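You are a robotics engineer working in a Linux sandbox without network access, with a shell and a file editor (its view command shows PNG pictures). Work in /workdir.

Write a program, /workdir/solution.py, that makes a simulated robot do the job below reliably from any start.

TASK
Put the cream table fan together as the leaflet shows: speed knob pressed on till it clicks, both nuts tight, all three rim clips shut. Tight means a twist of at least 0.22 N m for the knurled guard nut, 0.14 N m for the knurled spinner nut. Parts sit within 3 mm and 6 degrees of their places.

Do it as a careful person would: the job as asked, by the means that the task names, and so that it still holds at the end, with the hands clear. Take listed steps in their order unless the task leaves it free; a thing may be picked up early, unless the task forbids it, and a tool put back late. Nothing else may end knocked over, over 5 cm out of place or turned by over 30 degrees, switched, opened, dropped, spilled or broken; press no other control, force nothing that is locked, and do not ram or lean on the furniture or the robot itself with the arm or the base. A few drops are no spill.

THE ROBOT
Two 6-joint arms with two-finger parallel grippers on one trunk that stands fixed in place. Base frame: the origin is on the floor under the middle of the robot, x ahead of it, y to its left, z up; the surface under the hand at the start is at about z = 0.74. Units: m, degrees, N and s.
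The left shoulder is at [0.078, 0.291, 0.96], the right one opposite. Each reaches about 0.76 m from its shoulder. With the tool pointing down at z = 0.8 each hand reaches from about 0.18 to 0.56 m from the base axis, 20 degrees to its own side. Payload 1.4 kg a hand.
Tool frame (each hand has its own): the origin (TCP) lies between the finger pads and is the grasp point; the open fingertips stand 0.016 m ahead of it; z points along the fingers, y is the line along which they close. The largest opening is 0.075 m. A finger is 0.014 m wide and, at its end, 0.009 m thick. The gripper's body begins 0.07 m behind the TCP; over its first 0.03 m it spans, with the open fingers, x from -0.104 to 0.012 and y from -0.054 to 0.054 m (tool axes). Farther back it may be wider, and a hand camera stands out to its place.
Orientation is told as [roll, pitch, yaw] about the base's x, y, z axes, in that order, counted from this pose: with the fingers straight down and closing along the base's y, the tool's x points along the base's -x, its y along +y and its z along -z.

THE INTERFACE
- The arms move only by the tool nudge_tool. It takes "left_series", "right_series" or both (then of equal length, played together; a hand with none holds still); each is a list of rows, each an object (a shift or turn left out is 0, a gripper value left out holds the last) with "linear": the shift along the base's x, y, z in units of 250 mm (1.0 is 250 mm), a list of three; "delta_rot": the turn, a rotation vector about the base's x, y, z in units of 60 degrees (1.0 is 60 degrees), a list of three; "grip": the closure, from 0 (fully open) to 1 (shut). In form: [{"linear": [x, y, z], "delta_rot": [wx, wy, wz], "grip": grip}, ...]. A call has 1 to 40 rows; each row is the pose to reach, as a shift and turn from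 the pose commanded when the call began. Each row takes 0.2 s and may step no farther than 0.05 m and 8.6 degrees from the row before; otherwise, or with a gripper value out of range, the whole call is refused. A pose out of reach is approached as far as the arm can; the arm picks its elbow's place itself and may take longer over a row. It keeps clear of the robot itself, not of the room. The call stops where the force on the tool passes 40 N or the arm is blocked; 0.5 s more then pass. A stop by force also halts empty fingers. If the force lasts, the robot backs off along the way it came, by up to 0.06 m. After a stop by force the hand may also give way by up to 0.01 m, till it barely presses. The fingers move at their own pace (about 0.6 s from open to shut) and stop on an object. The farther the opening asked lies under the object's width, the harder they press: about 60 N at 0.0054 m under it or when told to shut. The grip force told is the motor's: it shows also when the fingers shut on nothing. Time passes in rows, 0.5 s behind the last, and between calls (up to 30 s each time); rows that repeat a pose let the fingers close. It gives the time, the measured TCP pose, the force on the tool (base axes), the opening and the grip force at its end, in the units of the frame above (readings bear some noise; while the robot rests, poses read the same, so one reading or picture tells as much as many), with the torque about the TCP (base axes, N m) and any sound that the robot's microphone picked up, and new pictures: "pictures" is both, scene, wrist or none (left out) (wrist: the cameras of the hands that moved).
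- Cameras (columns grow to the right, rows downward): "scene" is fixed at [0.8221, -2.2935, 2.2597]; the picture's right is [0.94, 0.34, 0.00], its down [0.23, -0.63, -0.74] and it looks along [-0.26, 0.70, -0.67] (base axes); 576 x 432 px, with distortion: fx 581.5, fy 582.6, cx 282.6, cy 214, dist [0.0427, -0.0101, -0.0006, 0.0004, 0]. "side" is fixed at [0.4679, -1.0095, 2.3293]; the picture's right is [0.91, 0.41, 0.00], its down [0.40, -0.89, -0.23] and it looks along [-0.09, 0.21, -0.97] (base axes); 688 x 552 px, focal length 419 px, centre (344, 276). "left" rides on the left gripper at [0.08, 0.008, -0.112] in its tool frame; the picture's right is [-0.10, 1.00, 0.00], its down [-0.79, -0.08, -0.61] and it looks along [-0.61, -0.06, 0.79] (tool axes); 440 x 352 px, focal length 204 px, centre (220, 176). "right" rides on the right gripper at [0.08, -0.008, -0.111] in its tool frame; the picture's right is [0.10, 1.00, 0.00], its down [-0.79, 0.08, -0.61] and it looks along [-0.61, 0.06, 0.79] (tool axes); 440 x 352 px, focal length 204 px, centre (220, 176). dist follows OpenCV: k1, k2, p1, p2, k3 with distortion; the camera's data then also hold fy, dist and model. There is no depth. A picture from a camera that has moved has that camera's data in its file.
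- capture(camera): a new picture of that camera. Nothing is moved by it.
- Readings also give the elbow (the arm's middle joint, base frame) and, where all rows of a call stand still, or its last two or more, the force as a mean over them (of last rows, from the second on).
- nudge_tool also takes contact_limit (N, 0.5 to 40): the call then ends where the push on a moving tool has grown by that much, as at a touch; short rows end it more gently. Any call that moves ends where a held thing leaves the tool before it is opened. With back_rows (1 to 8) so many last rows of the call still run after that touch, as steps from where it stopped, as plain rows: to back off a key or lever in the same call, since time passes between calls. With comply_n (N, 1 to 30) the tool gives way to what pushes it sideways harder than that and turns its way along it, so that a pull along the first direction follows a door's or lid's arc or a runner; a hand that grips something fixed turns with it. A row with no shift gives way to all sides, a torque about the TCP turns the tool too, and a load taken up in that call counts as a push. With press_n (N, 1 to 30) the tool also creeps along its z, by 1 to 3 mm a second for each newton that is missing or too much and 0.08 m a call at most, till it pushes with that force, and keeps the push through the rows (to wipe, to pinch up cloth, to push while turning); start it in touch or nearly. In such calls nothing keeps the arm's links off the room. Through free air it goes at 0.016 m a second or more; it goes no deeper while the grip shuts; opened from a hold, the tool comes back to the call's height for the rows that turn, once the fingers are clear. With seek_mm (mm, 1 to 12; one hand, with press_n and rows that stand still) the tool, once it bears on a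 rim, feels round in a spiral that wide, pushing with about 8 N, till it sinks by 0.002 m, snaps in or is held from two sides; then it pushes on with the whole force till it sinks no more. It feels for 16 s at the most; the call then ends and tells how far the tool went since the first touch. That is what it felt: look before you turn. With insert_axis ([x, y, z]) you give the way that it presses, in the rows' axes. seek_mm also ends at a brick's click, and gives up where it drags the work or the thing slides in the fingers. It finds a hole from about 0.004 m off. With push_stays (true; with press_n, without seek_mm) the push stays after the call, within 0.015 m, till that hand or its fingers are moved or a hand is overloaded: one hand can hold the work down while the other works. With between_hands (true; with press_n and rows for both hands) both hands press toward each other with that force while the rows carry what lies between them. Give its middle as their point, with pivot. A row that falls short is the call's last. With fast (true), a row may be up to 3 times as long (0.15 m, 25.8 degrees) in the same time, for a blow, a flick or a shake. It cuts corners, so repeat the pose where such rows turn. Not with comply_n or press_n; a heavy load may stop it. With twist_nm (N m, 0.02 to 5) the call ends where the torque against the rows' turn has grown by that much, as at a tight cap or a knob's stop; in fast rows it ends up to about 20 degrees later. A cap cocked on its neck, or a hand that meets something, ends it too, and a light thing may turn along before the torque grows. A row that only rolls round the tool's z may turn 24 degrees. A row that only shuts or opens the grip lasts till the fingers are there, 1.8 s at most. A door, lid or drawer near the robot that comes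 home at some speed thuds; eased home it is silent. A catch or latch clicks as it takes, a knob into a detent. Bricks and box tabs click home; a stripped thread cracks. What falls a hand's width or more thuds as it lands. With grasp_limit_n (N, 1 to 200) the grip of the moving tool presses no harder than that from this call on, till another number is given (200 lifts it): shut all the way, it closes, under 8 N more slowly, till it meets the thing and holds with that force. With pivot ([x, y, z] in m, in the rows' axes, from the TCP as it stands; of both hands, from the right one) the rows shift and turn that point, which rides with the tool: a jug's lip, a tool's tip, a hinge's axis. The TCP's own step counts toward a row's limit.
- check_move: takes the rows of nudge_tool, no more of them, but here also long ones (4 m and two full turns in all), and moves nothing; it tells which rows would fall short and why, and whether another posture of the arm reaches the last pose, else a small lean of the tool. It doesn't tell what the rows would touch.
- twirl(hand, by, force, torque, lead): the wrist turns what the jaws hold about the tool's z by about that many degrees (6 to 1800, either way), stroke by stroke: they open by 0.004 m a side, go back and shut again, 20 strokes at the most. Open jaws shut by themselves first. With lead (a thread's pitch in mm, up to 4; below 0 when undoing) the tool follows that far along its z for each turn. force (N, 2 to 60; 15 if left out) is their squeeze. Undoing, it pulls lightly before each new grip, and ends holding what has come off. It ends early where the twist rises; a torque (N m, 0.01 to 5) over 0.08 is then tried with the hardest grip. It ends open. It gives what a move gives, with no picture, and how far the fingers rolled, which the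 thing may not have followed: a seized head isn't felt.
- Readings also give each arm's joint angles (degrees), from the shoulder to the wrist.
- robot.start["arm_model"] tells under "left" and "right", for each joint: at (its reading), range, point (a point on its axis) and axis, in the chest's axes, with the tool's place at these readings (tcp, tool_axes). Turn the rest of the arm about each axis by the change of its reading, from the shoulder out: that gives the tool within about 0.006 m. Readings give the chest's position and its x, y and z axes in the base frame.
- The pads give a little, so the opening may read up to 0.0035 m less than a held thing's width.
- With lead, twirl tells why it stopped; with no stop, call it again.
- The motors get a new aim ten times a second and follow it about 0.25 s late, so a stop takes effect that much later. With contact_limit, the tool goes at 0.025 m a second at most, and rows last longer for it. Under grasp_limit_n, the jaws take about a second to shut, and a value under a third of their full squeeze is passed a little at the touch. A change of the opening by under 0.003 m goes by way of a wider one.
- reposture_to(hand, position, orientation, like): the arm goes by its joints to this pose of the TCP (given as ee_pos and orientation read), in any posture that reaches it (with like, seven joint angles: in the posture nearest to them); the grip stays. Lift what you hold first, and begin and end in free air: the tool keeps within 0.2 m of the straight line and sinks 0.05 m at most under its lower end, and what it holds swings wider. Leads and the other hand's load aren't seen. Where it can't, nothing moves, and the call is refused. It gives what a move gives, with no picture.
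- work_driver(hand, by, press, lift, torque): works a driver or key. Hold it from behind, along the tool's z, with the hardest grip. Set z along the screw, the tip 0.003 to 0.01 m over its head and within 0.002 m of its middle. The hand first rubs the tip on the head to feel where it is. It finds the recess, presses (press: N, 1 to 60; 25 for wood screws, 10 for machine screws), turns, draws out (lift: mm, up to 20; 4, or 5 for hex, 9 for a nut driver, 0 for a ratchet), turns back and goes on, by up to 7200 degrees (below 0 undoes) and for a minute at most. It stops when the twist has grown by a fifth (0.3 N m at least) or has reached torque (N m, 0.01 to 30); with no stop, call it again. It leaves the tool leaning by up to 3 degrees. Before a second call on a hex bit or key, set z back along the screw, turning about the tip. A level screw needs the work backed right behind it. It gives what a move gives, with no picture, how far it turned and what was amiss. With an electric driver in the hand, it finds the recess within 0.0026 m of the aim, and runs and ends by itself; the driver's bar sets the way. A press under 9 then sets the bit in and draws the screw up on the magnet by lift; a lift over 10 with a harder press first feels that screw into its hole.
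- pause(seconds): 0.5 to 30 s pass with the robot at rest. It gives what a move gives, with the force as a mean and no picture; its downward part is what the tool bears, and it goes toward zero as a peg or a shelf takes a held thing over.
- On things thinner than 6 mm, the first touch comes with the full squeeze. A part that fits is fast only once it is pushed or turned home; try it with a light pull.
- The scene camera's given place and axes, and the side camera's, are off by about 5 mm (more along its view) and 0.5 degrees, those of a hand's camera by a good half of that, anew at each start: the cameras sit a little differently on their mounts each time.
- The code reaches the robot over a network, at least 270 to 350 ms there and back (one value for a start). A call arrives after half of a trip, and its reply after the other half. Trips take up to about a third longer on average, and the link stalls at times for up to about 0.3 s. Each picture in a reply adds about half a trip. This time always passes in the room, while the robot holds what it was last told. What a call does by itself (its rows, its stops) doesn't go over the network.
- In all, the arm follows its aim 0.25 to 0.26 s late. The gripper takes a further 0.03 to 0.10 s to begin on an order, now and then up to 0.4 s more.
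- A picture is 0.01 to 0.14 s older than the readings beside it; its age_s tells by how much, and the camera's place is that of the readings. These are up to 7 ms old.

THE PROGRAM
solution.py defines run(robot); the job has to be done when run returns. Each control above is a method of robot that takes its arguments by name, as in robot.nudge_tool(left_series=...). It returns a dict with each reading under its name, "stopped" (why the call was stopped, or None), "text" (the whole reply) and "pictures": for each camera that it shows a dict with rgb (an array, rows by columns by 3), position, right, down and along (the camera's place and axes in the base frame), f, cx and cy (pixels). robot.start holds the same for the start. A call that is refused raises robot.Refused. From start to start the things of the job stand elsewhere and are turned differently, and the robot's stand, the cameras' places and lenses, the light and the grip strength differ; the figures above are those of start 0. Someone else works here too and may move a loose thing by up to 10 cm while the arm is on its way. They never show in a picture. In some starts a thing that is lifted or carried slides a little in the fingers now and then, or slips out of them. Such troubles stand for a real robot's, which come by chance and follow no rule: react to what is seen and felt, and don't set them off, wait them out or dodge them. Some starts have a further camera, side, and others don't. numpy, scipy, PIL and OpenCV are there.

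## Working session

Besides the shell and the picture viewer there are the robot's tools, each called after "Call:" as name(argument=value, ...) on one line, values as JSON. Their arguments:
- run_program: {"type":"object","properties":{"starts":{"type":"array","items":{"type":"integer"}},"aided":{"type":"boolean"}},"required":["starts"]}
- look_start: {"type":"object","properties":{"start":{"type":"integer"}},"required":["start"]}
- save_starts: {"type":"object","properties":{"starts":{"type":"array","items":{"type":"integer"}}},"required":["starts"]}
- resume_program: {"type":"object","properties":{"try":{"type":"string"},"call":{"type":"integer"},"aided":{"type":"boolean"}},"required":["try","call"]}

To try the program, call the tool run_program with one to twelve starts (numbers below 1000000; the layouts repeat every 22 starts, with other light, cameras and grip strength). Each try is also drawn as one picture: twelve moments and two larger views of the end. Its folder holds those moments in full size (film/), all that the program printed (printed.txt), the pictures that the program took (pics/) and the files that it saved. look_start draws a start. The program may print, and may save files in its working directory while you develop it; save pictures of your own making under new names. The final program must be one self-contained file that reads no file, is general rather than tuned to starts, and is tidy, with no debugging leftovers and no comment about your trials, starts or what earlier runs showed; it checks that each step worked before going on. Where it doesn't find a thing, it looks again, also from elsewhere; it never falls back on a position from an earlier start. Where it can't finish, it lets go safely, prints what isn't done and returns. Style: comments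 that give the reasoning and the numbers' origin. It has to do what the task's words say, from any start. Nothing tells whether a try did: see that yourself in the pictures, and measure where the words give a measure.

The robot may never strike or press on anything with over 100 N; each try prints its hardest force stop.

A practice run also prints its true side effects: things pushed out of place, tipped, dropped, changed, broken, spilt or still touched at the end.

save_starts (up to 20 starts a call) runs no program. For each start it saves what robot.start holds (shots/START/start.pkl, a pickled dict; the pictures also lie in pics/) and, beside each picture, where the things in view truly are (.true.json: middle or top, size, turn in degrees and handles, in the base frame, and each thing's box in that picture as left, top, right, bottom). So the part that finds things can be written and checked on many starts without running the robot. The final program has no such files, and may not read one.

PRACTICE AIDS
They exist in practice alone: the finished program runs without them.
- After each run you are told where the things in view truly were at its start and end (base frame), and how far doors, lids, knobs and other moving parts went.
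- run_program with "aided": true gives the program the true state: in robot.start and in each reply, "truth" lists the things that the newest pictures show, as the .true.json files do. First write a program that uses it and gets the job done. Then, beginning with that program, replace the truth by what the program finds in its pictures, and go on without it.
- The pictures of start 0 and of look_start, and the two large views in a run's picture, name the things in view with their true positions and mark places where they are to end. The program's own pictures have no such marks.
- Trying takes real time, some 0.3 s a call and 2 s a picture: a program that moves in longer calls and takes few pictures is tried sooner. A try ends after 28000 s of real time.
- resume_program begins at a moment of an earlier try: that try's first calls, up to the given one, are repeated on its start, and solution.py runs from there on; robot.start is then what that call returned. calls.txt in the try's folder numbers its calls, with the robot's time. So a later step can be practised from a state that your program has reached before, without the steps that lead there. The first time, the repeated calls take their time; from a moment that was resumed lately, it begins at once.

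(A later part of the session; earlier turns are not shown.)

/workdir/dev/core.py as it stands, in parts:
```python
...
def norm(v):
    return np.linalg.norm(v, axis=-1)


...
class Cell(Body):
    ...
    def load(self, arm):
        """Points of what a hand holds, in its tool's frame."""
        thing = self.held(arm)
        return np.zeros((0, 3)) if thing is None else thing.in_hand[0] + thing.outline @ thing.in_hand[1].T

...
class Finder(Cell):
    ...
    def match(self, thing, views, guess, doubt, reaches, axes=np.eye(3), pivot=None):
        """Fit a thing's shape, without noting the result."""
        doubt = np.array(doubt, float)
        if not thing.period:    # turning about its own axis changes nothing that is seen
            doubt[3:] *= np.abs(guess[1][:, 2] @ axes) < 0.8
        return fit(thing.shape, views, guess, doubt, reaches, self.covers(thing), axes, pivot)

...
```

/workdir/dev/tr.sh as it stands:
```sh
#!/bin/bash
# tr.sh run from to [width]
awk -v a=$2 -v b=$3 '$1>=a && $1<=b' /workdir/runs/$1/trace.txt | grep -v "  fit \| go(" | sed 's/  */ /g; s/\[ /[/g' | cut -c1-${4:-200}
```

```bash
cd /workdir; grep -h "XX\|TRUTH\|FOUND" runs/045_start241/trace.txt runs/045_start233/trace.txt | cut -c1-220
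```

```text
 329   840       XX pick the right hand was stopped in row 1 (right hand): the force on the tool passed its limit at 40 N (the readings are from after the stop); the commanded pose is now the measured one
 329   840     XX fetch the right hand was stopped in row 1 (right hand): the force on the tool passed its limit at 40 N (the readings are from after the stop); the commanded pose is now the measured one
 329   840   XX put_on the right hand was stopped in row 1 (right hand): the force on the tool passed its limit at 40 N (the readings are from after the stop); the commanded pose is now the measured one
 329   840 XX fit_propeller the right hand was stopped in row 1 (right hand): the force on the tool passed its limit at 40 N (the readings are from after the stop); the commanded pose is now the measured one
 336   864       XX confirm the propeller is not where it was
 336   864     XX touch the propeller is not where it was
 336   864   XX drag the propeller is not where it was
 336   864 XX fit_propeller the propeller is not where it was
 337   864 TRUTH propeller fresh [0.728, -0.107, 0.753] z [0.74, 0.766] yaw 54.0 tilt 0 from fan [-213.5 -126.6   13. ]
 354   912 FOUND propeller [ 696.  -135.7  751.9] tilt 0 from fan [-213.2 -123.9    9.7]
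 355   912 TRUTH propeller fresh [0.728, -0.107, 0.753] z [0.74, 0.766] yaw 54.0 tilt 0 from fan [-213.5 -126.6   13. ]
  77   168           XX confirm the speed knob is not where it was
  77   168         XX pick the speed knob is not where it was
  77   168       XX relay the speed knob is not where it was
  77   168     XX fetch the speed knob is not where it was
  77   168   XX put_on the speed knob is not where it was
  77   168 XX fit_knob the speed knob is not where it was
  78   168 TRUTH speed knob fresh [0.496, 0.239, 0.749] z [0.74, 0.758] yaw -139.0 tilt 0 from fan [-232.7  284.6    9. ]
  92   208 FOUND speed knob [489.2 235.9 749.1] tilt 0 from fan [-230.   285.3    9.1]
  93   208 TRUTH speed knob fresh [0.496, 0.239, 0.749] z [0.74, 0.758] yaw -139.0 tilt 0 from fan [-232.7  284.6    9. ]
 400  1010         XX track_load the propeller has shifted in the fingers
 400  1010       XX pick the propeller has shifted in the fingers
 400  1010     XX fetch the propeller has shifted in the fingers
 400  1010   XX put_on the propeller has shifted in the fingers
 400  1010 XX fit_propeller the propeller has shifted in the fingers
 401  1010 TRUTH propeller fresh [0.647, -0.251, 0.786] z [0.768, 0.803] yaw 128.0 tilt 3 from fan [167. -38.  46.]
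 426  1055 FOUND propeller [ 641.3 -256.6  751.7] tilt 0 from fan [169.8 -41.9  11.5]
 427  1055 TRUTH propeller fresh [0.649, -0.249, 0.753] z [0.74, 0.766] yaw 129.0 tilt 0 from fan [167.6 -35.2  13. ]
```

```bash
cd /workdir; dev/tr.sh 045_start241 305 360 260; echo; awk '$1>=385 && $1<=402' runs/045_start233/trace.txt | sed 's/  */ /g' | cut -c1-220; awk '$1>=72 && $1<=78' runs/045_start233/trace.txt | sed 's/  */ /g' | cut -c1-220
```

```text
 305 785 swing(right,100) -> {} T[0.03, 0.11, 0.01] az-46 
 306 786 grip(right,0.0562) -> {} w56.4 F0.1 
 308 792 grip(right,0,20,0.0442) -> {} w43.6 F16.2 
 309 798 !! right stopped in row 16 (right hand): the torque grew by the amount asked; the commanded pose is now the measured one | stopped in row 16 (right hand): the torque grew by the amount asked; the commanded pose is now the measured one F [0.8, 2.1, 1.2
 309 798 swing(right,100) -> stopped T[-0.1, 0.01, -0.18] az-12 
 310 799 grip(right,0.0562) -> {} w56.0 F0.1 
 311 799 track_fan((v)) -> None [457.2 -69.9 741.7] y134.4 t0.0 err[-2. -1.1 1.7] y0.3 tt0 
 311 799 refit(guard nut,(v),(0.0005,0.0005,0.002,1,1,0)) -> True [457.2 -69.9 892.3] y0.0 t0.4 err[-1.5 -1.1 0.3] tt0 | on fan [-0. -0. 150.6] true [0.4 0.4 152. ] y-250 
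 311 799 measure_nut(right,guard nut,[0. 0. 0.151]) -> -0.0001071 
 313 806 settle(right,[0.454 -0.075 0.913],.) -> 0.001879 
 314 808 grip(right,0,50,0.0442) -> {} w43.2 F51.0 
 315 811 lean_on(right,4) -> {} p[453.5 -73.5 913.3] F[1.7, -0.3, 4.3] 
 316 815 !! right stopped in row 10 (right hand): the torque grew by the amount asked; the commanded pose is now the measured one | stopped in row 10 (right hand): the torque grew by the amount asked; the commanded pose is now the measured one F [-0.7, -1.3, -
 316 815 swing(right,50) -> stopped T[0.05, -0.06, -0.04] az44 
 317 817 lean_on(right) -> {} p[453.4 -72.2 914.5] F[-1.4, 0.0, 1.0] 
 318 818 grip(right,0.0562) -> {} w56.7 F0.0 
 320 820 track_fan((v)) -> None [458.2 -70.5 742.3] y134.5 t0.0 err[-1.1 -1.7 2.3] y0.4 tt0 
 320 820 refit(guard nut,(v),(0.0005,0.0005,0.002,1,1,0)) -> True [458.4 -70.6 893.5] y-0.0 t0.2 err[-0.3 -1.8 1.5] tt0 | on fan [-0.2 -0.1 151.2] true [0.4 0.4 152. ] y-258 
 320 820 measure_nut(right,guard nut,[0. 0. 0.151]) -> 0.0004977 
 320 820 fit_propeller()
 320 820 put_on(propeller,[0. 0. 0.169],None,0.0495,0.0335)
 320 820 fetch(propeller,{},None)
 320 820 pick(propeller,Plan(1.66 right row9 way32 turn0))
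 321 822 grip(right,0.0636,30) -> {} w63.9 F0.0 
 326 831 refit(propeller,(v),(0.004,0.004,0.001,0,0,3),(8,6,4,3,2,1.5)) -> True [710.8 -127.7 737.6] y46.5 t0.0 err[9.2 7.6 -2.4] y0.4 tt0 
 326 831 confirm(propeller,(v)) -> None [710.8 -127.7 737.6] y46.5 t0.0 err[9.2 7.6 -2.4] y0.4 tt0 
 328 835 !! right stopped in row 1 (right hand): the force on the tool passed its limit at 40 N (the readings are from after the stop); the commanded pose is now the measured one | stops so far: 1, the hardest at 40 N | stopped in row 1 (right hand): the force
 329 840 XX pick the right hand was stopped in row 1 (right hand): the force on the tool passed its limit at 40 N (the readings are from after the stop); the commanded pose is now the measured one
 329 840 XX fetch the right hand was stopped in row 1 (right hand): the force on the tool passed its limit at 40 N (the readings are from after the stop); the commanded pose is now the measured one
 329 840 XX put_on the right hand was stopped in row 1 (right hand): the force on the tool passed its limit at 40 N (the readings are from after the stop); the commanded pose is now the measured one
 329 840 XX fit_propeller the right hand was stopped in row 1 (right hand): the force on the tool passed its limit at 40 N (the readings are from after the stop); the commanded pose is now the measured one
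 330 840 clear_hands()
 331 842 !! right None | stops so far: 1, the hardest at 40 N F [3.8, 1.0, 0.6] T [-0.04, 0.04, 0.03]
 332 850 !! right None | stops so far: 1, the hardest at 40 N F [1.6, -0.4, 1.0] T [0.0, 0.0, -0.01]
 332 850 fit_propeller()
 332 850 plan_drag(f) -> Drag(2.06 right [-28. 48.5] [-134.4 -134.4 0. ]) 
 332 850 drag(Drag(2.06 right [-28. 48.5] [-134.4 -134.4 0. ]))
 332 850 touch(right,.,propeller,[-0.028 0.048 0.011],0.007,f)
 333 855 !! right None | stops so far: 1, the hardest at 40 N F [-0.2, 0.5, -0.1] T [0.0, -0.01, -0.02]
 333 855 grip(right,0,30) -> {} w0.1 F39.3 
 334 862 !! right None | stops so far: 1, the hardest at 40 N F [-1.8, 0.0, -0.1] T [-0.01, 0.0, -0.04]
 335 864 !! right None | stops so far: 1, the hardest at 40 N F [1.0, 0.2, 0.2] T [-0.01, -0.01, 0.01]
 336 864 refit(propeller,(v),(0.004,0.004,0.001,0,0,3),(8,6,4,3,2,1.5)) -> False [710.8 -127.7 737.6] y46.5 t0.0 err[12.1 6.4 -2.4] y-10.6 tt0 
 336 864 XX confirm the propeller is not where it was
 336 864 XX touch the propeller is not where it was
 336 864 XX drag the propeller is not where it was
 336 864 XX fit_propeller the propeller is not where it was
 337 864 TRUTH propeller fresh [0.728, -0.107, 0.753] z [0.74, 0.766] yaw 54.0 tilt 0 from fan [-213.5 -126.6 13. ]
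 337 864 clear_hands()
 338 868 !! right None | stops so far: 1, the hardest at 40 N F [-4.9, -0.9, 0.7] T [0.01, 0.01, -0.09]
 339 875 !! right None | stops so far: 1, the hardest at 40 N F [0.2, -0.1, 0.8] T [0.01, -0.02, 0.01]
 339 875 find_again(propeller)
 340 880 !! left None | stops so far: 1, the hardest at 40 N F [4.9, -1.2, -0.3] T [0.0, 0.03, 0.03]
 341 882 !! left None | stops so far: 1, the hardest at 40 N F [-1.8, 1.6, -0.3] T [-0.03, 0.02, -0.03]
 341 882 watch(left,[0.711 -0.128 0.738],f,(0.25,0.31),(propeller)) -> True 
 342 883 !! left None | stops so far: 1, the hardest at 40 N F [-1.1, 0.5, 0.8] T [-0.02, -0.02, -0.02]
 344 885 !! left None | stops so far: 1, the hardest at 40 N F [2.1, -1.2, -0.2] T [-0.01, 0.03, 0.09]
 345 887 !! left None | stops so far: 1, the hardest at 40 N F [1.7, -0.5, 0.6] T [0.02, 0.01, 0.07]
 346 889 !! left None | stops so far: 1, the hardest at 40 N F [-5.8, 3.0, 0.2] T [-0.03, -0.04, -0.05]
 346 889 watch(left,[0.711 -0.128 0.738],f,(0.25,0.31),(propeller)) -> True 
 347 890 !! left None | stops so far: 1, the hardest at 40 N F [-1.4, 0.4, 0.5] T [0.03, -0.02, -0.01]
 349 895 !! left None | stops so far: 1, the hardest at 40 N F [1.4, 0.3, 1.9] T [-0.09, 0.0, 0.02]
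 350 902 !! right None | stops so far: 1, the hardest at 40 N F [-2.2, 0.3, 0.3] T [0.0, -0.04, 0.0]
 350 902 watch(right,[0.711 -0.128 0.738],f,(0.25,0.31),(propeller)) -> True 
 352 906 !! right None | stops so far: 1, the hardest at 40 N F [1.7, 0.2, 0.0] T [-0.05, 0.04, 0.03]
 352 906 watch(right,[0.711 -0.128 0.738],f,(0.25,0.31),(propeller)) -> True 
 354 912 !! right None | stops so far: 1, the hardest at 40 N F [2.0, 0.6, 1.9] T [0.02, 0.02, -0.02]
 354 912 locate(propeller,(v,v,v,v)) -> True [696. -135.7 739.2] y57.8 t0.0 
 354 912 FOUND propeller [696. -135.7 751.9] tilt 0 from fan [-213.2 -123.9 9.7]
 355 912 TRUTH propeller fresh [0.728, -0.107, 0.753] z [0.74, 0.766] yaw 54.0 tilt 0 from fan [-213.5 -126.6 13. ]
 355 912 fit_propeller()
 355 912 plan_drag(f) -> Drag(2.07 right [-28. 48.5] [-134.4 -134.4 0. ]) 
 355 912 drag(Drag(2.07 right [-28. 48.5] [-134.4 -134.4 0. ]))
 355 912 touch(right,.,propeller,[-0.028 0.048 0.011],0.007,f)
 356 923 !! right None | stops so far: 1, the hardest at 40 N F [-4.2, -0.7, 1.4] T [-0.02, -0.03, -0.01]
 357 925 !! right None | stops so far: 1, the hardest at 40 N F [-0.3, 0.4, 0.0] T [0.0, -0.02, -0.01]
 358 925 refit(propeller,(v),(0.004,0.004,0.001,0,0,3),(8,6,4,3,2,1.5)) -> True [693.8 -132.7 737.1] y58.1 t0.0 err[-4.9 1.4 -2.9] y1.0 tt0 
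 358 925 confirm(propeller,(v)) -> None [693.8 -132.7 737.1] y58.1 t0.0 err[-4.9 1.4 -2.9] y1.0 tt0 
 359 927 !! right None | stops so far: 1, the hardest at 40 N F [-2.3, -0.6, 0.6] T [0.01, -0.02, -0.02]
 360 931 !! right None | stops so far: 1, the hardest at 40 N F [-1.2, -0.1, 0.1] T [-0.03, 0.03, 0.01]
 360 931 settle(right,[0.632 -0.134 0.77 ],.) -> 0.001183 

 387 987 go(right,([ 0.643 -0.26 0.81 ],.)) -> True off[-1.2 -1.4 -6.9] lag[1.2 1.4 7.1] 
 389 988 fit propeller 1 s0.68 [-0.7 1. -0.1] [ 0. -0. 0.9]
 389 988 refit(propeller,(v),(0.004,0.004,0.001,0,0,3),(8,6,4,3,2,1.5)) -> True [ 647.7 -256.3 738.4] y21.5 t0.0 err[ 1.5 -2.9 -1.6] y0.6 tt0 
 389 988 confirm(propeller,(v)) -> None [ 647.7 -256.3 738.4] y21.5 t0.0 err[ 1.5 -2.9 -1.6] y0.6 tt0 
 392 992 fit propeller 1 s0.65 [ 0. 0.1 -0.6] [ 0. -0. -0.1]
 392 992 refit(propeller,(v),(0.002,0.002,0.001,0,0,3),(8,6,4,3,2,1.5)) -> True [ 647.7 -256.2 737.8] y21.3 t0.0 err[ 1.5 -2.8 -2.2] y0.5 tt0 
 392 992 confirm(propeller,(v),0.002) -> None [ 647.7 -256.2 737.8] y21.3 t0.0 err[ 1.5 -2.8 -2.2] y0.5 tt0 
 396 1005 settle(right,[ 0.643 -0.259 0.769],.) -> 0.001859 
 397 1007 grip(right,0) -> {} w39.2 F49.7 
 400 1010 fit propeller 1 s0.44 [-2.2 -2.6 1.3] [-1.7 0.5 -0. ]
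 400 1010 fit propeller 1 s0.48 [-1.3 -0.6 1.8] [-0.6 -4.3 -7.3]
 400 1010 fit propeller 1 s0.49 [3.5 2.2 5.9] [-0.3 -4.1 -5.4]
 400 1010 fit propeller 1 s0.49 [-0.1 -2.6 1.8] [-0.7 -4.4 -7.4]
 400 1010 fit propeller 1 s0.48 [-4.6 -2.7 7.6] [-0.6 -4.3 -7.3]
 400 1010 fit propeller 1 s0.49 [-2.1 0.7 1.8] [ 1.8 -3. -5.4]
 400 1010 fit propeller 1 s0.47 [ 2.7 1.6 -0. ] [ 3.6 -4.9 1.4]
 400 1010 fit propeller 1 s0.50 [-0.9 -1.2 1.8] [-2.5 -5.3 -4.7]
 400 1010 fit propeller 1 s0.51 [-6.6 -3.8 -2.6] [ 0.1 -2.7 -4.2]
 400 1010 fit propeller 1 s0.48 [-2.6 1.4 1.9] [-0.6 -4.3 -7.3]
 400 1010 fit propeller 1 s0.50 [ 1.9 1.5 -4. ] [-0.7 -4.4 -7.5]
 400 1010 fit propeller 1 s0.49 [-0.6 -1.8 1.8] [-3. -5.6 -9.2]
 400 1010 fit propeller 1 s0.49 [-4.2 -2.3 1.3] [-3.9 1.8 -7.4]
 400 1010 fit propeller 1 s0.45 [-1.9 0. 1.6] [ 2.2 -2.7 -6.8]
 400 1010 XX track_load the propeller has shifted in the fingers
 400 1010 XX pick the propeller has shifted in the fingers
 400 1010 XX fetch the propeller has shifted in the fingers
 400 1010 XX put_on the propeller has shifted in the fingers
 400 1010 XX fit_propeller the propeller has shifted in the fingers
 401 1010 TRUTH propeller fresh [0.647, -0.251, 0.786] z [0.768, 0.803] yaw 128.0 tilt 3 from fan [167. -38. 46.]
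 401 1010 clear_hands()
 401 1010 put_back(right)
 72 159 grip(left,0.0506,30) -> {} w51.8 F0.1 
 74 165 go(left,([0.488 0.237 0.8 ],.)) -> True off[-2.2 -1.8 -2.6] lag[1.9 0.2 2.7] 
 75 165 fit speed knob 1 s0.64 [ 0.7 -0.4 0. ] [0. 0. 0.]
 75 165 refit(speed knob,(v),(0.004,0.004,0.001,0,0,3),(8,6,4,3,2,1.5)) -> True [490.1 235.9 740. ] y-0.0 t0.0 err[ 0.5 -0.1 0. ] tt0 
 75 165 confirm(speed knob,(v)) -> None [490.1 235.9 740. ] y-0.0 t0.0 err[ 0.5 -0.1 0. ] tt0 
 77 168 fit speed knob 1 s0.12 [-0.7 0.6 -0.2] [-0. -0. -0.]
 77 168 refit(speed knob,(v),(0.002,0.002,0.001,0,0,3),(8,6,4,3,2,1.5)) -> False [490.1 235.9 740. ] y-0.0 t0.0 err[ 0.5 -0.1 0. ] tt0 
 77 168 XX confirm the speed knob is not where it was
 77 168 XX pick the speed knob is not where it was
 77 168 XX relay the speed knob is not where it was
 77 168 XX fetch the speed knob is not where it was
 77 168 XX put_on the speed knob is not where it was
 77 168 XX fit_knob the speed knob is not where it was
 78 168 TRUTH speed knob fresh [0.496, 0.239, 0.749] z [0.74, 0.758] yaw -139.0 tilt 0 from fan [-232.7 284.6 9. ]
 78 168 clear_hands()
```

```bash
cd /workdir; export OMP_NUM_THREADS=1; cat > /tmp/lg.py <<'E'
import sys,pickle,numpy as np
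run,a,b=sys.argv[1],int(sys.argv[2]),int(sys.argv[3])
f=open(f'/workdir/runs/{run}/log.pkl','rb'); n=-1
while True:
    try: name,kw,r=pickle.load(f)
    except EOFError: break
    n+=1
    if a<=n<=b:
        h='left' if 'left_series' in kw or kw.get('camera')=='left' else 'right'
        if len(sys.argv)>4: h=sys.argv[4]
        rows=kw.get(h+'_series',[])
        print(n,name,h,len(rows),'t%.1f'%r['clock'],r[h+'_ee_pos'],r[h+'_orientation'],'F',r[h+'_wrist_force'],'T',r[h+'_torque'],'q',r[h+'_joint angles'],(r['stopped'] or '')[:50], 'last',np.round(np.array(rows[-1]['linear'])*250,1) if rows else '')
E
python3 /tmp/lg.py 045_start241 321 334; python3 - <<'E'
import sys; sys.path.insert(0,'/workdir/dev')
E
ls runs/045_start241/ runs/045_start241/pics | head -30; grep -n "slack\|reserve" src/*.py | cut -c1-170
```

```text
321 nudge_tool right 2 t822.2 [0.4631, -0.0445, 0.9775] [-5.0, -44.4, 47.4] F [0.0, 0.3, -0.5] T [-0.02, 0.02, -0.04] q [31.2, 15.5, 0.0, 96.2, 24.0, 83.6, -11.6]  last [0. 0. 0.]
322 nudge_tool right 4 t824.2 [0.4551, -0.0498, 1.001] [-4.7, -43.4, 47.3] F [-0.6, 0.0, -0.4] T [0.03, 0.03, 0.0] q [31.2, 13.6, 0.0, 92.6, 30.5, 83.6, -11.7]  last [-8.4 -5.9 25. ]
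323 nudge_tool right 17 t828.5 [0.714, -0.0991, 0.8565] [2.9, -55.6, 4.1] F [-4.1, -1.9, 0.7] T [-0.05, 0.0, 0.03] q [18.8, 66.8, 0.0, 45.0, 13.1, 99.2, 8.3]  last [ 259.3  -44.7 -146.5]
324 nudge_tool right 3 t829.9 [0.7157, -0.098, 0.8551] [3.1, -56.1, 3.9] F [0.3, -0.4, -0.4] T [-0.03, 0.01, -0.01] q [18.8, 67.2, 0.0, 44.9, 12.3, 99.2, 8.4]  last [ 0.2  0.  -8. ]
325 nudge_tool right 1 t831.0 [0.7157, -0.098, 0.8551] [3.1, -56.1, 3.9] F [-1.4, 0.3, 0.3] T [-0.03, 0.02, 0.06] q [18.8, 67.2, 0.0, 44.9, 12.3, 99.2, 8.4]  last [0. 0. 0.]
runs/045_start241/:
calls.txt
clutter.npy
dump.pkl
film
film.png
log.pkl
pics
printed.txt
solution.py
trace.txt

runs/045_start241/pics:
000_left.json
000_left.png
000_right.json
000_right.png
000_scene.json
000_scene.png
000_side.json
000_side.png
004_left.json
004_left.png
006_left.json
006_left.png
009_left.json
009_left.png
011_left.json
011_left.png
014_left.json
src/a_base.py:196:        self.reserve = 0.0              # reach that is left unused, once the arm has shaken at a stretch
src/a_base.py:206:    def slack(self, q):
src/a_base.py:216:        The straight arm is a limit too: each mm of slack beyond the reserve counts as 1.5 degrees."""
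src/a_base.py:219:        return np.nan_to_num(np.minimum(room.min(-1), 1500 * (self.slack(q) - self.reserve)), nan=-99.0)
src/b_calib.py:20:def match_spots(a, b, slack):
src/b_calib.py:21:    """Index pairs of spots that look alike and whose rays meet within the slack (rad)."""
src/b_calib.py:32:    good = off < slack * np.maximum(norm(np.cross(line, ray_a)), norm(np.cross(line, ray_b)))
src/b_calib.py:34:    if slack > 0.05:    # too loose to sort out false pairs: these must agree among themselves
src/b_calib.py:44:def link_spots(views, slack):
src/b_calib.py:55:            for i, j in match_spots(views[a], views[b], slack):
src/b_calib.py:69:        if depth.min() > 0.12 and depth.max() < 5 and (norm(apply(across, point - eyes)) / depth).max() < slack:
src/b_calib.py:160:    for slack, tolerances in rounds:
src/b_calib.py:161:        points, sightings = link_spots(views, slack)
src/c_move.py:102:            if attempt or arm.slack(arm.q) < 0.05:
src/c_move.py:124:            # A soft arm may shake with its elbow under 50 degrees, which leaves 0.05 m of slack.
src/c_move.py:125:            if arm.slack(arm.told.solve(p, R)).min() < 0.05:
src/c_move.py:126:                arm.reserve = 0.045
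src/c_move.py:197:        """Push down with so many N from where the hand is; with none, the hand goes slack."""
src/f_plan.py:154:        margin, slack = min(3.0, arm.margin(start) - 0.5), min(0.025, arm.slack(start), arm.slack(goal)) - 0.003
src/f_plan.py:155:        room = lambda q: np.where(arm.slack(q) > slack, self.room(arm, q, margin), -1.0)
src/f_plan.py:171:            stopped = len(piece) > 1 and self.follow(arm, piece[1:], step=0.02 if arm.reserve else step)["stopped"]
src/f_plan.py:213:        good = (self.room(arm, q, 8.0) > GAP + 0.005) & (arm.slack(q) > 0.012)
src/f_plan.py:221:        marks += 20 * np.minimum(arm.slack(q), 0.035)
src/h_carry.py:228:        """Open the fingers with the arm gone slack, so that it does not spring."""
src/i_build.py:545:                    arm.reserve *= 0.5 if attempt > 2 else 1Traceback (most recent call last):
  File "/tmp/lg.py", line 12, in <module>
    print(n,name,h,len(rows),'t%.1f'%r['clock'],r[h+'_ee_pos'],r[h+'_orientation'],'F',r[h+'_wrist_force'],'T',r[h+'_torque'],'q',r[h+'_joint angles'],(r['stopped'] or '')[:50], 'last',np.round(np.array(rows[-1]['linear'])*250,1) if rows else '')
                                     ~^^^^^^^^^
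KeyError: 'clock'
```

```bash
cd /workdir; export OMP_NUM_THREADS=1; sed -i "s/^        rows=kw.get/        if 'clock' not in r: print(n,name,kw); continue\n        rows=kw.get/" /tmp/lg.py; python3 /tmp/lg.py 045_start241 325 334; cat dev/sway.py | head -40
```

```text
325 nudge_tool right 1 t831.0 [0.7157, -0.098, 0.8551] [3.1, -56.1, 3.9] F [-1.4, 0.3, 0.3] T [-0.03, 0.02, 0.06] q [18.8, 67.2, 0.0, 44.9, 12.3, 99.2, 8.4]  last [0. 0. 0.]
326 capture {'camera': 'right'}
327 nudge_tool right 7 t833.8 [0.7333, -0.0859, 0.846] [6.1, -59.7, 1.5] F [-22.9, -8.6, 4.6] T [0.14, 0.05, 0.07] q [19.3, 72.9, 0.0, 38.4, 9.3, 99.3, 9.0]  last [ 12.3   8.5 -34.1]
328 nudge_tool right 1 t835.2 [0.7142, -0.0932, 0.7934] [3.1, -53.9, 4.0] F [6.6, 2.2, -0.4] T [-0.01, 0.04, -0.01] q [19.2, 74.6, 0.0, 42.7, 9.3, 99.2, 9.0] stopped in row 1 (right hand): the force on the to last [0. 0. 0.]
329 pause right 0 t840.0 [0.7156, -0.0925, 0.7969] [3.3, -54.4, 3.8] F [6.3, 1.9, -0.1] T [0.04, 0.03, 0.02] q [19.2, 74.3, 0.0, 43.0, 8.8, 99.2, 9.0]  last 
330 capture {'camera': 'scene'}
331 nudge_tool right 5 t842.5 [0.6992, -0.0959, 0.8558] [3.5, -54.8, 3.7] F [3.8, 1.0, 0.6] T [-0.04, 0.04, 0.03] q [19.4, 62.7, 0.0, 52.5, 10.4, 99.3, 9.1]  last [-17.9  -2.8  44.2]
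332 nudge_tool right 31 t849.5 [0.3225, -0.384, 1.0698] [-2.3, -32.4, -13.6] F [1.6, -0.4, 1.0] T [0.0, 0.0, -0.01] q [-17.1, -16.5, 0.0, 101.0, 63.0, 90.4, -2.9]  last [-377.2 -288.5  220.6]
333 nudge_tool right 2 t855.3 [0.3214, -0.384, 1.0687] [-2.3, -32.2, -13.5] F [-0.2, 0.5, -0.1] T [0.0, -0.01, -0.02] q [-17.0, -16.4, 0.0, 101.2, 63.0, 90.5, -3.0]  last [0. 0. 0.]
334 nudge_tool right 30 t862.3 [0.701, -0.1192, 0.8619] [-54.7, -31.2, 122.1] F [-1.8, 0.0, -0.1] T [-0.01, 0.0, -0.04] q [10.5, 58.6, 0.0, 65.0, 3.6, 54.6, -77.2]  last [ 381.2  268.7 -211.4]
import sys; sys.path.insert(0,'/workdir/dev')
from st import *
for f in sorted(glob.glob('/workdir/runs/%s/log.pkl'%sys.argv[1])):
    run=f.split('/')[-2]; L=log(run); last={}; out=[]; seq=[]
    for n,(name,kw,r) in enumerate(L):
        if name=='nudge_tool':
            h='left' if 'left_series' in kw else 'right'; rows=kw[h+'_series']
            if len(rows)==1:
                seq.append((n,h,norm(np.subtract(r[h+'_ee_pos'],last[h+'_ee_pos']))*1000,r[h+'_joint angles'][3]))
            else:
                if seq and max(s[2] for s in seq)>2.5: out.append('%d%s(e%.0f):'%(seq[0][0],seq[0][1][0],seq[0][3])+','.join('%.0f'%s[2] for s in seq))
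                seq=[]
        if name!='capture': last=r
    print(run,' '.join(out))
```

```bash
cd /workdir; export OMP_NUM_THREADS=1; python3 dev/sway.py '04[25]_*'; cat > /tmp/elb.py <<'E'
import sys,pickle,glob,re,numpy as np
for f in sorted(glob.glob('/workdir/runs/%s/log.pkl'%sys.argv[1])):
    run=f.split('/')[-2]; F=open(f,'rb'); n=-1; tr=[l for l in open(f.replace('log.pkl','trace.txt'))]
    heads=[(int(l.split()[0]),l.split()[2].split('(')[0]+('('+l.split('(')[1][:5] if l.split()[2].startswith(('pick','watch','set_d')) else '')) for l in tr if re.match(r'\s*\d+\s+\d+\s+(pick|drag|bring|watch|touch|push_clip|take_stock|set_down|clip_views|start_nut|fit_\w+)\(',l)]
    out={}
    while True:
        try: name,kw,r=pickle.load(F)
        except EOFError: break
        n+=1
        if name!='nudge_tool': continue
        h='left' if 'left_series' in kw else 'right'; e=r[h+'_joint angles'][3]
        if e<52:
            k=[x for x in heads if x[0]<n]; k=k[-1] if k else (0,'')
            key=(k[0],k[1],h[0]); o=out.setdefault(key,[99,0,0]); o[0]=min(o[0],e); o[1]+=1; o[2]=max(o[2],np.linalg.norm(r[h+'_wrist_force']))
    print(run,' '.join('%d:%s/%s e%.0f n%d F%.0f;'%(k+tuple(v)) for k,v in out.items()))
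E
python3 /tmp/elb.py '04[25]_*'
```

```text
042_start220 
042_start221 203r(e47):5,0 408r(e41):3,0
042_start222 
042_start223 
042_start224 
042_start225 
042_start226 
042_start227 
042_start228 
042_start229 
042_start230 
042_start231 
045_start232 
045_start233 438r(e44):5,0
045_start234 
045_start235 
045_start236 
045_start237 
045_start238 
045_start239 
045_start240 
045_start241 155r(e34):11,0 328r(e43):56
045_start242 
045_start243 
042_start220 71:pick(speed/r e36 n9 F5; 84:bring/r e36 n1 F1; 168:bring/l e41 n2 F6; 171:watch(right/l e36 n53 F8; 315:touch/l e44 n8 F6; 330:pick(prope/l e48 n6 F3; 345:bring/l e47 n1 F2; 382:watch(right/l e50 n1 F1; 535:bring/l e45 n1 F3; 537:watch(right/l e43 n3 F3; 579:watch(right/r e50 n1 F1; 582:watch(right/r e51 n1 F2; 622:push_clip/r e51 n1 F1; 648:push_clip/l e48 n3 F2; 662:clip_views/l e50 n1 F1; 664:watch(left,/l e48 n1 F1; 667:watch(left,/l e48 n1 F1; 677:watch(right/r e50 n1 F1; 680:watch(right/r e51 n1 F1;
042_start221 187:pick(guard/r e47 n13 F7; 205:bring/r e46 n1 F1; 346:touch/r e38 n7 F5; 361:pick(prope/r e50 n5 F7; 377:bring/r e47 n1 F2; 402:pick(spinn/r e41 n11 F6; 419:bring/r e41 n1 F2; 672:push_clip/l e49 n3 F2; 690:watch(left,/l e51 n1 F6; 694:watch(left,/l e48 n1 F3;
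042_start222 81:bring/l e39 n2 F5; 85:watch(right/l e39 n19 F4; 112:touch/l e39 n1 F1; 186:bring/l e48 n2 F6; 189:watch(right/l e49 n4 F3; 334:touch/r e48 n7 F4; 349:pick(prope/r e42 n12 F5; 365:bring/r e44 n1 F1; 402:bring/l e44 n2 F5; 406:watch(right/l e44 n46 F6; 571:bring/l e45 n1 F3; 574:watch(right/l e45 n2 F3; 599:watch(left,/l e50 n1 F2; 602:watch(left,/l e50 n1 F1; 649:push_clip/l e49 n1 F2; 663:clip_views/l e47 n1 F2; 668:watch(left,/l e51 n1 F6; 681:watch(right/r e51 n1 F2; 686:watch(right/r e52 n1 F2;
042_start223 88:pick(speed/r e49 n9 F4; 103:bring/r e49 n1 F1; 194:pick(guard/l e45 n10 F2; 210:set_down(left,/l e44 n1 F1; 217:pick(guard/r e38 n9 F2; 232:bring/r e39 n1 F1; 236:watch(left,/r e46 n48 F8; 387:touch/l e36 n7 F6; 402:touch/l e44 n4 F4; 418:pick(front/l e50 n1 F3; 432:set_down(right/r e47 n1 F2; 438:pick(prope/l e46 n13 F7; 457:set_down(left,/l e50 n1 F3; 478:bring/r e48 n1 F2; 504:pick(spinn/r e44 n4 F3; 552:bring/r e51 n1 F2; 555:watch(left,/r e44 n48 F7; 715:bring/r e48 n1 F2; 718:watch(left,/r e44 n2 F2; 736:clip_views/r e51 n1 F2; 756:watch(right/r e49 n2 F7; 761:watch(right/r e52 n1 F2; 763:push_clip/r e48 n1 F1; 779:push_clip/r e46 n5 F7; 795:push_clip/l e32 n13 F7; 811:clip_views/l e50 n1 F3; 829:watch(right/r e45 n2 F1; 833:watch(right/r e45 n2 F2;
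042_start224 164:bring/l e38 n2 F2; 167:watch(right/l e37 n8 F6; 339:touch/r e40 n7 F5; 355:pick(prope/r e42 n11 F6; 370:bring/r e40 n1 F3; 392:pick(spinn/r e38 n9 F2; 584:watch(left,/r e50 n1 F1; 589:watch(right/r e48 n1 F2; 600:push_clip/l e46 n2 F2; 617:push_clip/l e52 n1 F2; 651:watch(left,/l e50 n1 F1; 654:watch(left,/l e48 n1 F1;
042_start225 399:pick(prope/r e31 n11 F6; 416:bring/r e32 n1 F4; 683:push_clip/l e52 n1 F1; 702:watch(left,/l e50 n2 F2; 706:watch(left,/l e49 n2 F1;
042_start226 165:bring/l e40 n2 F5; 169:watch(right/l e37 n54 F5; 317:touch/r e43 n8 F4; 334:pick(prope/r e38 n11 F7; 349:bring/r e39 n1 F2; 382:bring/l e51 n1 F4; 385:watch(right/l e47 n7 F4; 557:bring/l e48 n1 F3; 560:watch(right/l e45 n3 F2; 587:watch(left,/l e50 n1 F2; 591:watch(left,/l e51 n1 F2; 599:watch(right/r e52 n1 F3; 603:watch(right/r e51 n1 F1; 623:watch(left,/l e49 n2 F5; 627:watch(left,/l e50 n2 F2; 641:push_clip/r e51 n1 F3; 667:push_clip/l e41 n5 F4; 683:clip_views/l e48 n1 F5;
042_start227 71:pick(speed/r e50 n4 F1; 137:pick(speed/r e45 n9 F2; 151:bring/r e44 n1 F0; 226:pick(guard/r e47 n9 F6; 240:bring/r e46 n1 F1; 380:touch/r e29 n8 F4; 395:pick(prope/r e36 n12 F7; 412:bring/r e33 n1 F4; 436:pick(spinn/r e51 n1 F2; 452:bring/r e51 n1 F2; 621:watch(left,/l e51 n1 F3; 637:watch(right/r e52 n1 F3; 643:push_clip/r e52 n1 F2; 699:watch(right/r e51 n1 F1; 703:watch(right/r e50 n1 F3;
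042_start228 71:pick(speed/r e39 n11 F3; 86:bring/r e40 n1 F2; 120:pick(guard/l e49 n6 F4; 135:set_down(left,/l e48 n1 F2; 220:pick(guard/r e33 n9 F5; 234:bring/r e28 n2 F6; 412:touch/r e41 n8 F5; 427:pick(prope/r e40 n11 F6; 443:bring/r e42 n1 F1; 764:watch(right/r e52 n1 F2;
042_start229 73:pick(speed/l e46 n10 F6; 87:set_down(left,/l e50 n1 F2; 107:watch(left,/r e51 n1 F3; 112:watch(right/r e51 n1 F2; 121:pick(speed/r e37 n9 F4; 133:bring/r e38 n1 F1; 197:pick(guard/r e48 n9 F6; 362:touch/r e43 n8 F5; 377:pick(prope/r e43 n11 F4; 393:bring/r e42 n1 F2; 476:pick(spinn/r e45 n9 F7; 491:bring/r e45 n2 F3; 495:watch(left,/r e52 n1 F4; 674:watch(left,/l e48 n2 F4; 678:watch(left,/l e49 n3 F1; 683:watch(left,/l e51 n1 F3; 693:watch(right/r e49 n1 F3; 699:push_clip/r e50 n1 F1; 725:push_clip/l e51 n2 F2; 741:clip_views/l e50 n1 F1; 743:watch(left,/l e51 n1 F1; 746:watch(left,/l e51 n1 F1; 755:watch(right/r e51 n1 F3; 759:watch(right/r e49 n1 F1;
042_start230 81:bring/l e39 n2 F6; 85:watch(right/l e38 n13 F5; 104:touch/l e39 n12 F7; 120:pick(rear /l e42 n1 F2; 155:pick(guard/l e51 n1 F3; 172:bring/l e42 n3 F2; 176:watch(right/l e34 n53 F8; 340:pick(prope/l e30 n9 F5; 354:bring/l e44 n2 F3; 358:watch(right/l e51 n1 F1; 376:pick(spinn/r e41 n11 F8; 393:bring/r e43 n1 F1; 636:push_clip/r e46 n4 F7; 649:clip_views/r e47 n1 F3; 665:watch(right/r e50 n2 F2; 669:watch(right/r e50 n2 F2;
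042_start231 71:pick(speed/r e41 n9 F3; 84:bring/r e41 n1 F1; 149:pick(guard/l e50 n4 F2; 172:pick(guard/r e38 n9 F2; 187:bring/r e40 n2 F5; 335:touch/r e41 n8 F4; 335:touch/l e40 n2 F2; 354:watch(left,/l e39 n4 F6; 359:watch(left,/l e39 n2 F1; 373:pick(prope/r e42 n9 F3; 386:bring/r e42 n1 F7; 421:bring/l e45 n2 F3; 425:watch(right/l e38 n131 F6; 576:pick(front/l e50 n1 F2; 665:push_clip/l e51 n2 F2; 679:clip_views/l e48 n1 F1; 692:watch(right/r e51 n1 F0; 696:watch(right/r e52 n1 F2;
045_start232 82:bring/l e50 n1 F1; 86:watch(right/l e50 n12 F2; 110:pick(rear /l e48 n1 F4; 186:pick(guard/r e40 n10 F3; 202:bring/r e43 n2 F5; 206:watch(left,/r e47 n51 F8; 348:touch/r e42 n7 F5; 362:pick(prope/r e41 n10 F5; 377:bring/r e41 n2 F2; 439:bring/r e49 n1 F2; 443:watch(left,/r e39 n58 F8; 612:bring/r e50 n1 F3; 615:watch(left,/r e49 n3 F2; 661:watch(right/r e48 n1 F2; 667:push_clip/r e48 n1 F2; 714:watch(left,/l e50 n1 F1; 727:watch(right/r e48 n2 F3; 731:watch(right/r e48 n2 F1;
045_start233 102:set_down(left,/l e32 n7 F6; 110:pick(speed/l e30 n1 F1; 178:pick(guard/r e32 n12 F7; 195:set_down(right/r e40 n8 F2; 203:pick(guard/r e40 n10 F5; 217:bring/r e38 n2 F3; 222:watch(left,/r e51 n1 F2; 364:touch/r e17 n15 F7; 383:pick(prope/r e39 n4 F4; 404:set_down(right/r e52 n1 F7; 416:watch(right/r e49 n2 F2; 422:watch(right/r e48 n2 F3; 427:pick(prope/r e41 n10 F8; 440:bring/r e42 n2 F2; 467:pick(spinn/l e37 n11 F3; 491:pick(spinn/r e35 n10 F8; 507:bring/r e36 n3 F2; 511:watch(left,/r e49 n10 F5; 754:push_clip/r e50 n1 F3; 754:push_clip/l e48 n3 F2; 785:watch(right/r e51 n1 F2; 789:watch(right/r e50 n1 F0;
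045_start234 116:pick(rear /l e51 n1 F6; 167:bring/l e43 n2 F6; 171:watch(right/l e44 n20 F10; 317:touch/l e44 n7 F4; 332:pick(prope/r e45 n12 F7; 350:bring/r e47 n1 F3; 380:pick(spinn/r e40 n9 F2; 573:watch(right/r e47 n1 F5; 577:watch(right/r e50 n1 F1; 611:push_clip/r e51 n1 F1; 638:push_clip/l e41 n7 F3; 653:clip_views/l e44 n1 F1; 655:watch(left,/l e48 n2 F1; 658:watch(left,/l e48 n2 F5;
045_start235 75:pick(speed/r e41 n9 F4; 88:bring/r e42 n1 F3; 173:bring/l e39 n2 F2; 177:watch(right/l e38 n54 F7; 348:touch/r e49 n8 F4; 364:pick(prope/r e45 n10 F3; 378:bring/r e47 n1 F2; 417:bring/l e48 n1 F2; 420:watch(right/l e51 n2 F7; 583:bring/l e47 n1 F2; 585:watch(right/l e46 n3 F3; 625:watch(right/r e52 n1 F2; 630:watch(right/l e42 n4 F6; 646:clip_views/l e46 n1 F2; 667:watch(right/r e48 n1 F2; 674:push_clip/r e51 n1 F6; 702:push_clip/r e50 n1 F3; 702:push_clip/l e46 n3 F2; 717:clip_views/l e48 n1 F2; 719:watch(left,/l e48 n1 F2; 722:watch(left,/l e49 n1 F1;
045_start236 71:pick(speed/r e51 n1 F2; 84:bring/r e51 n1 F5; 119:pick(spinn/l e48 n6 F3; 134:set_down(left,/l e50 n1 F2; 189:bring/l e50 n1 F2; 193:watch(right/l e42 n51 F8; 352:touch/r e45 n8 F4; 368:pick(prope/r e46 n10 F6; 383:bring/r e46 n1 F1; 419:bring/l e50 n1 F2; 423:watch(right/l e50 n5 F8; 576:bring/l e47 n1 F7; 579:watch(right/l e46 n3 F3; 617:watch(right/r e51 n1 F1; 621:watch(right/r e48 n1 F2; 640:watch(left,/l e51 n1 F1; 645:watch(left,/l e51 n1 F6; 652:watch(right/r e49 n1 F1; 658:push_clip/r e52 n1 F1; 687:push_clip/l e45 n3 F6; 703:watch(left,/l e48 n2 F2; 706:watch(left,/l e45 n2 F3; 716:watch(right/r e49 n1 F2; 720:watch(right/r e49 n1 F1;
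045_start237 71:pick(speed/r e51 n6 F3; 134:pick(guard/r e33 n9 F4; 148:set_down(right/r e42 n1 F2; 168:bring/r e48 n1 F1; 173:watch(left,/r e44 n51 F6; 313:pick(spinn/r e37 n10 F3; 328:set_down(right/r e41 n1 F8; 351:pick(prope/r e47 n9 F4; 367:bring/r e48 n1 F4; 575:bring/r e50 n1 F2; 578:watch(left,/r e48 n2 F2; 630:push_clip/r e52 n1 F2; 644:push_clip/r e51 n2 F2; 656:push_clip/r e50 n1 F3; 656:push_clip/l e44 n8 F7;
045_start238 71:pick(speed/r e45 n11 F7; 86:bring/r e47 n1 F2; 155:pick(guard/r e36 n10 F8; 190:bring/r e48 n1 F2; 195:watch(left,/r e47 n8 F6; 345:touch/r e36 n7 F5; 360:touch/r e40 n7 F4; 375:pick(prope/r e39 n10 F3; 391:bring/r e40 n2 F2; 414:pick(spinn/r e39 n10 F5; 430:bring/r e40 n2 F6; 638:watch(right/r e50 n1 F1; 656:push_clip/r e40 n5 F5;
045_start239 81:bring/l e42 n2 F2; 85:watch(right/l e43 n13 F3; 104:pick(rear /l e48 n1 F3; 156:bring/l e46 n2 F2; 160:watch(right/l e37 n52 F10; 327:pick(prope/l e39 n8 F8; 341:bring/l e39 n3 F6; 345:watch(right/l e52 n1 F1; 572:watch(right/r e51 n1 F4; 611:push_clip/r e49 n1 F1; 637:push_clip/l e51 n1 F4;
045_start240 136:pick(guard/r e35 n9 F7; 150:set_down(right/r e42 n1 F2; 169:bring/r e49 n1 F2; 172:watch(left,/r e47 n3 F2; 207:pick(guard/r e38 n10 F5; 223:bring/r e38 n2 F2; 383:touch/r e49 n10 F7; 401:pick(prope/r e51 n3 F2; 416:bring/r e49 n1 F1; 439:pick(spinn/l e43 n10 F2; 455:set_down(left,/l e46 n1 F1; 463:pick(spinn/r e38 n12 F7; 481:bring/r e41 n3 F7; 485:watch(left,/r e50 n8 F9; 674:watch(left,/l e51 n2 F2; 678:watch(left,/l e52 n2 F1; 696:watch(right/r e50 n1 F2; 712:watch(left,/l e51 n2 F4; 716:watch(left,/l e51 n2 F3; 736:push_clip/r e51 n1 F1; 781:clip_views/l e50 n1 F3; 798:watch(right/r e50 n1 F1; 802:watch(right/r e49 n1 F3;
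045_start241 84:bring/l e51 n2 F4; 89:watch(right/l e52 n1 F2; 141:pick(guard/r e32 n11 F17; 157:bring/r e31 n1 F4; 320:pick(prope/r e38 n5 F25; 332:touch/l e41 n2 F5; 341:watch(left,/l e41 n2 F2; 413:bring/l e47 n2 F5; 416:watch(right/l e40 n58 F4; 707:watch(left,/l e48 n1 F5; 711:watch(left,/l e50 n1 F1;
045_start242 85:watch(right/l e51 n2 F5; 109:touch/l e50 n1 F1; 167:bring/l e38 n2 F2; 171:watch(right/l e37 n54 F7; 309:touch/l e41 n7 F7; 329:watch(left,/r e48 n2 F3; 334:watch(right/r e45 n4 F2; 339:watch(right/r e46 n2 F1; 344:pick(prope/l e48 n8 F4; 394:bring/l e52 n1 F2; 396:watch(right/l e50 n3 F6; 547:bring/l e46 n1 F2; 550:watch(right/l e46 n3 F2; 589:watch(left,/l e52 n1 F3; 601:watch(right/r e46 n1 F1; 606:push_clip/r e50 n1 F1; 632:push_clip/l e39 n11 F7; 648:clip_views/l e45 n1 F3; 663:watch(right/r e50 n1 F2; 666:watch(right/r e52 n1 F1;
045_start243 173:pick(guard/r e50 n3 F5; 187:bring/r e51 n1 F2; 336:pick(prope/r e46 n7 F3; 352:bring/r e51 n1 F4; 572:push_clip/r e46 n1 F2; 600:push_clip/l e48 n3 F2; 618:watch(left,/l e49 n1 F4; 621:watch(left,/l e49 n1 F2; 635:watch(right/r e50 n1 F1; 651:watch(left,/l e46 n2 F2; 654:watch(left,/l e47 n2 F2; 670:watch(right/r e52 n1 F2;
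```

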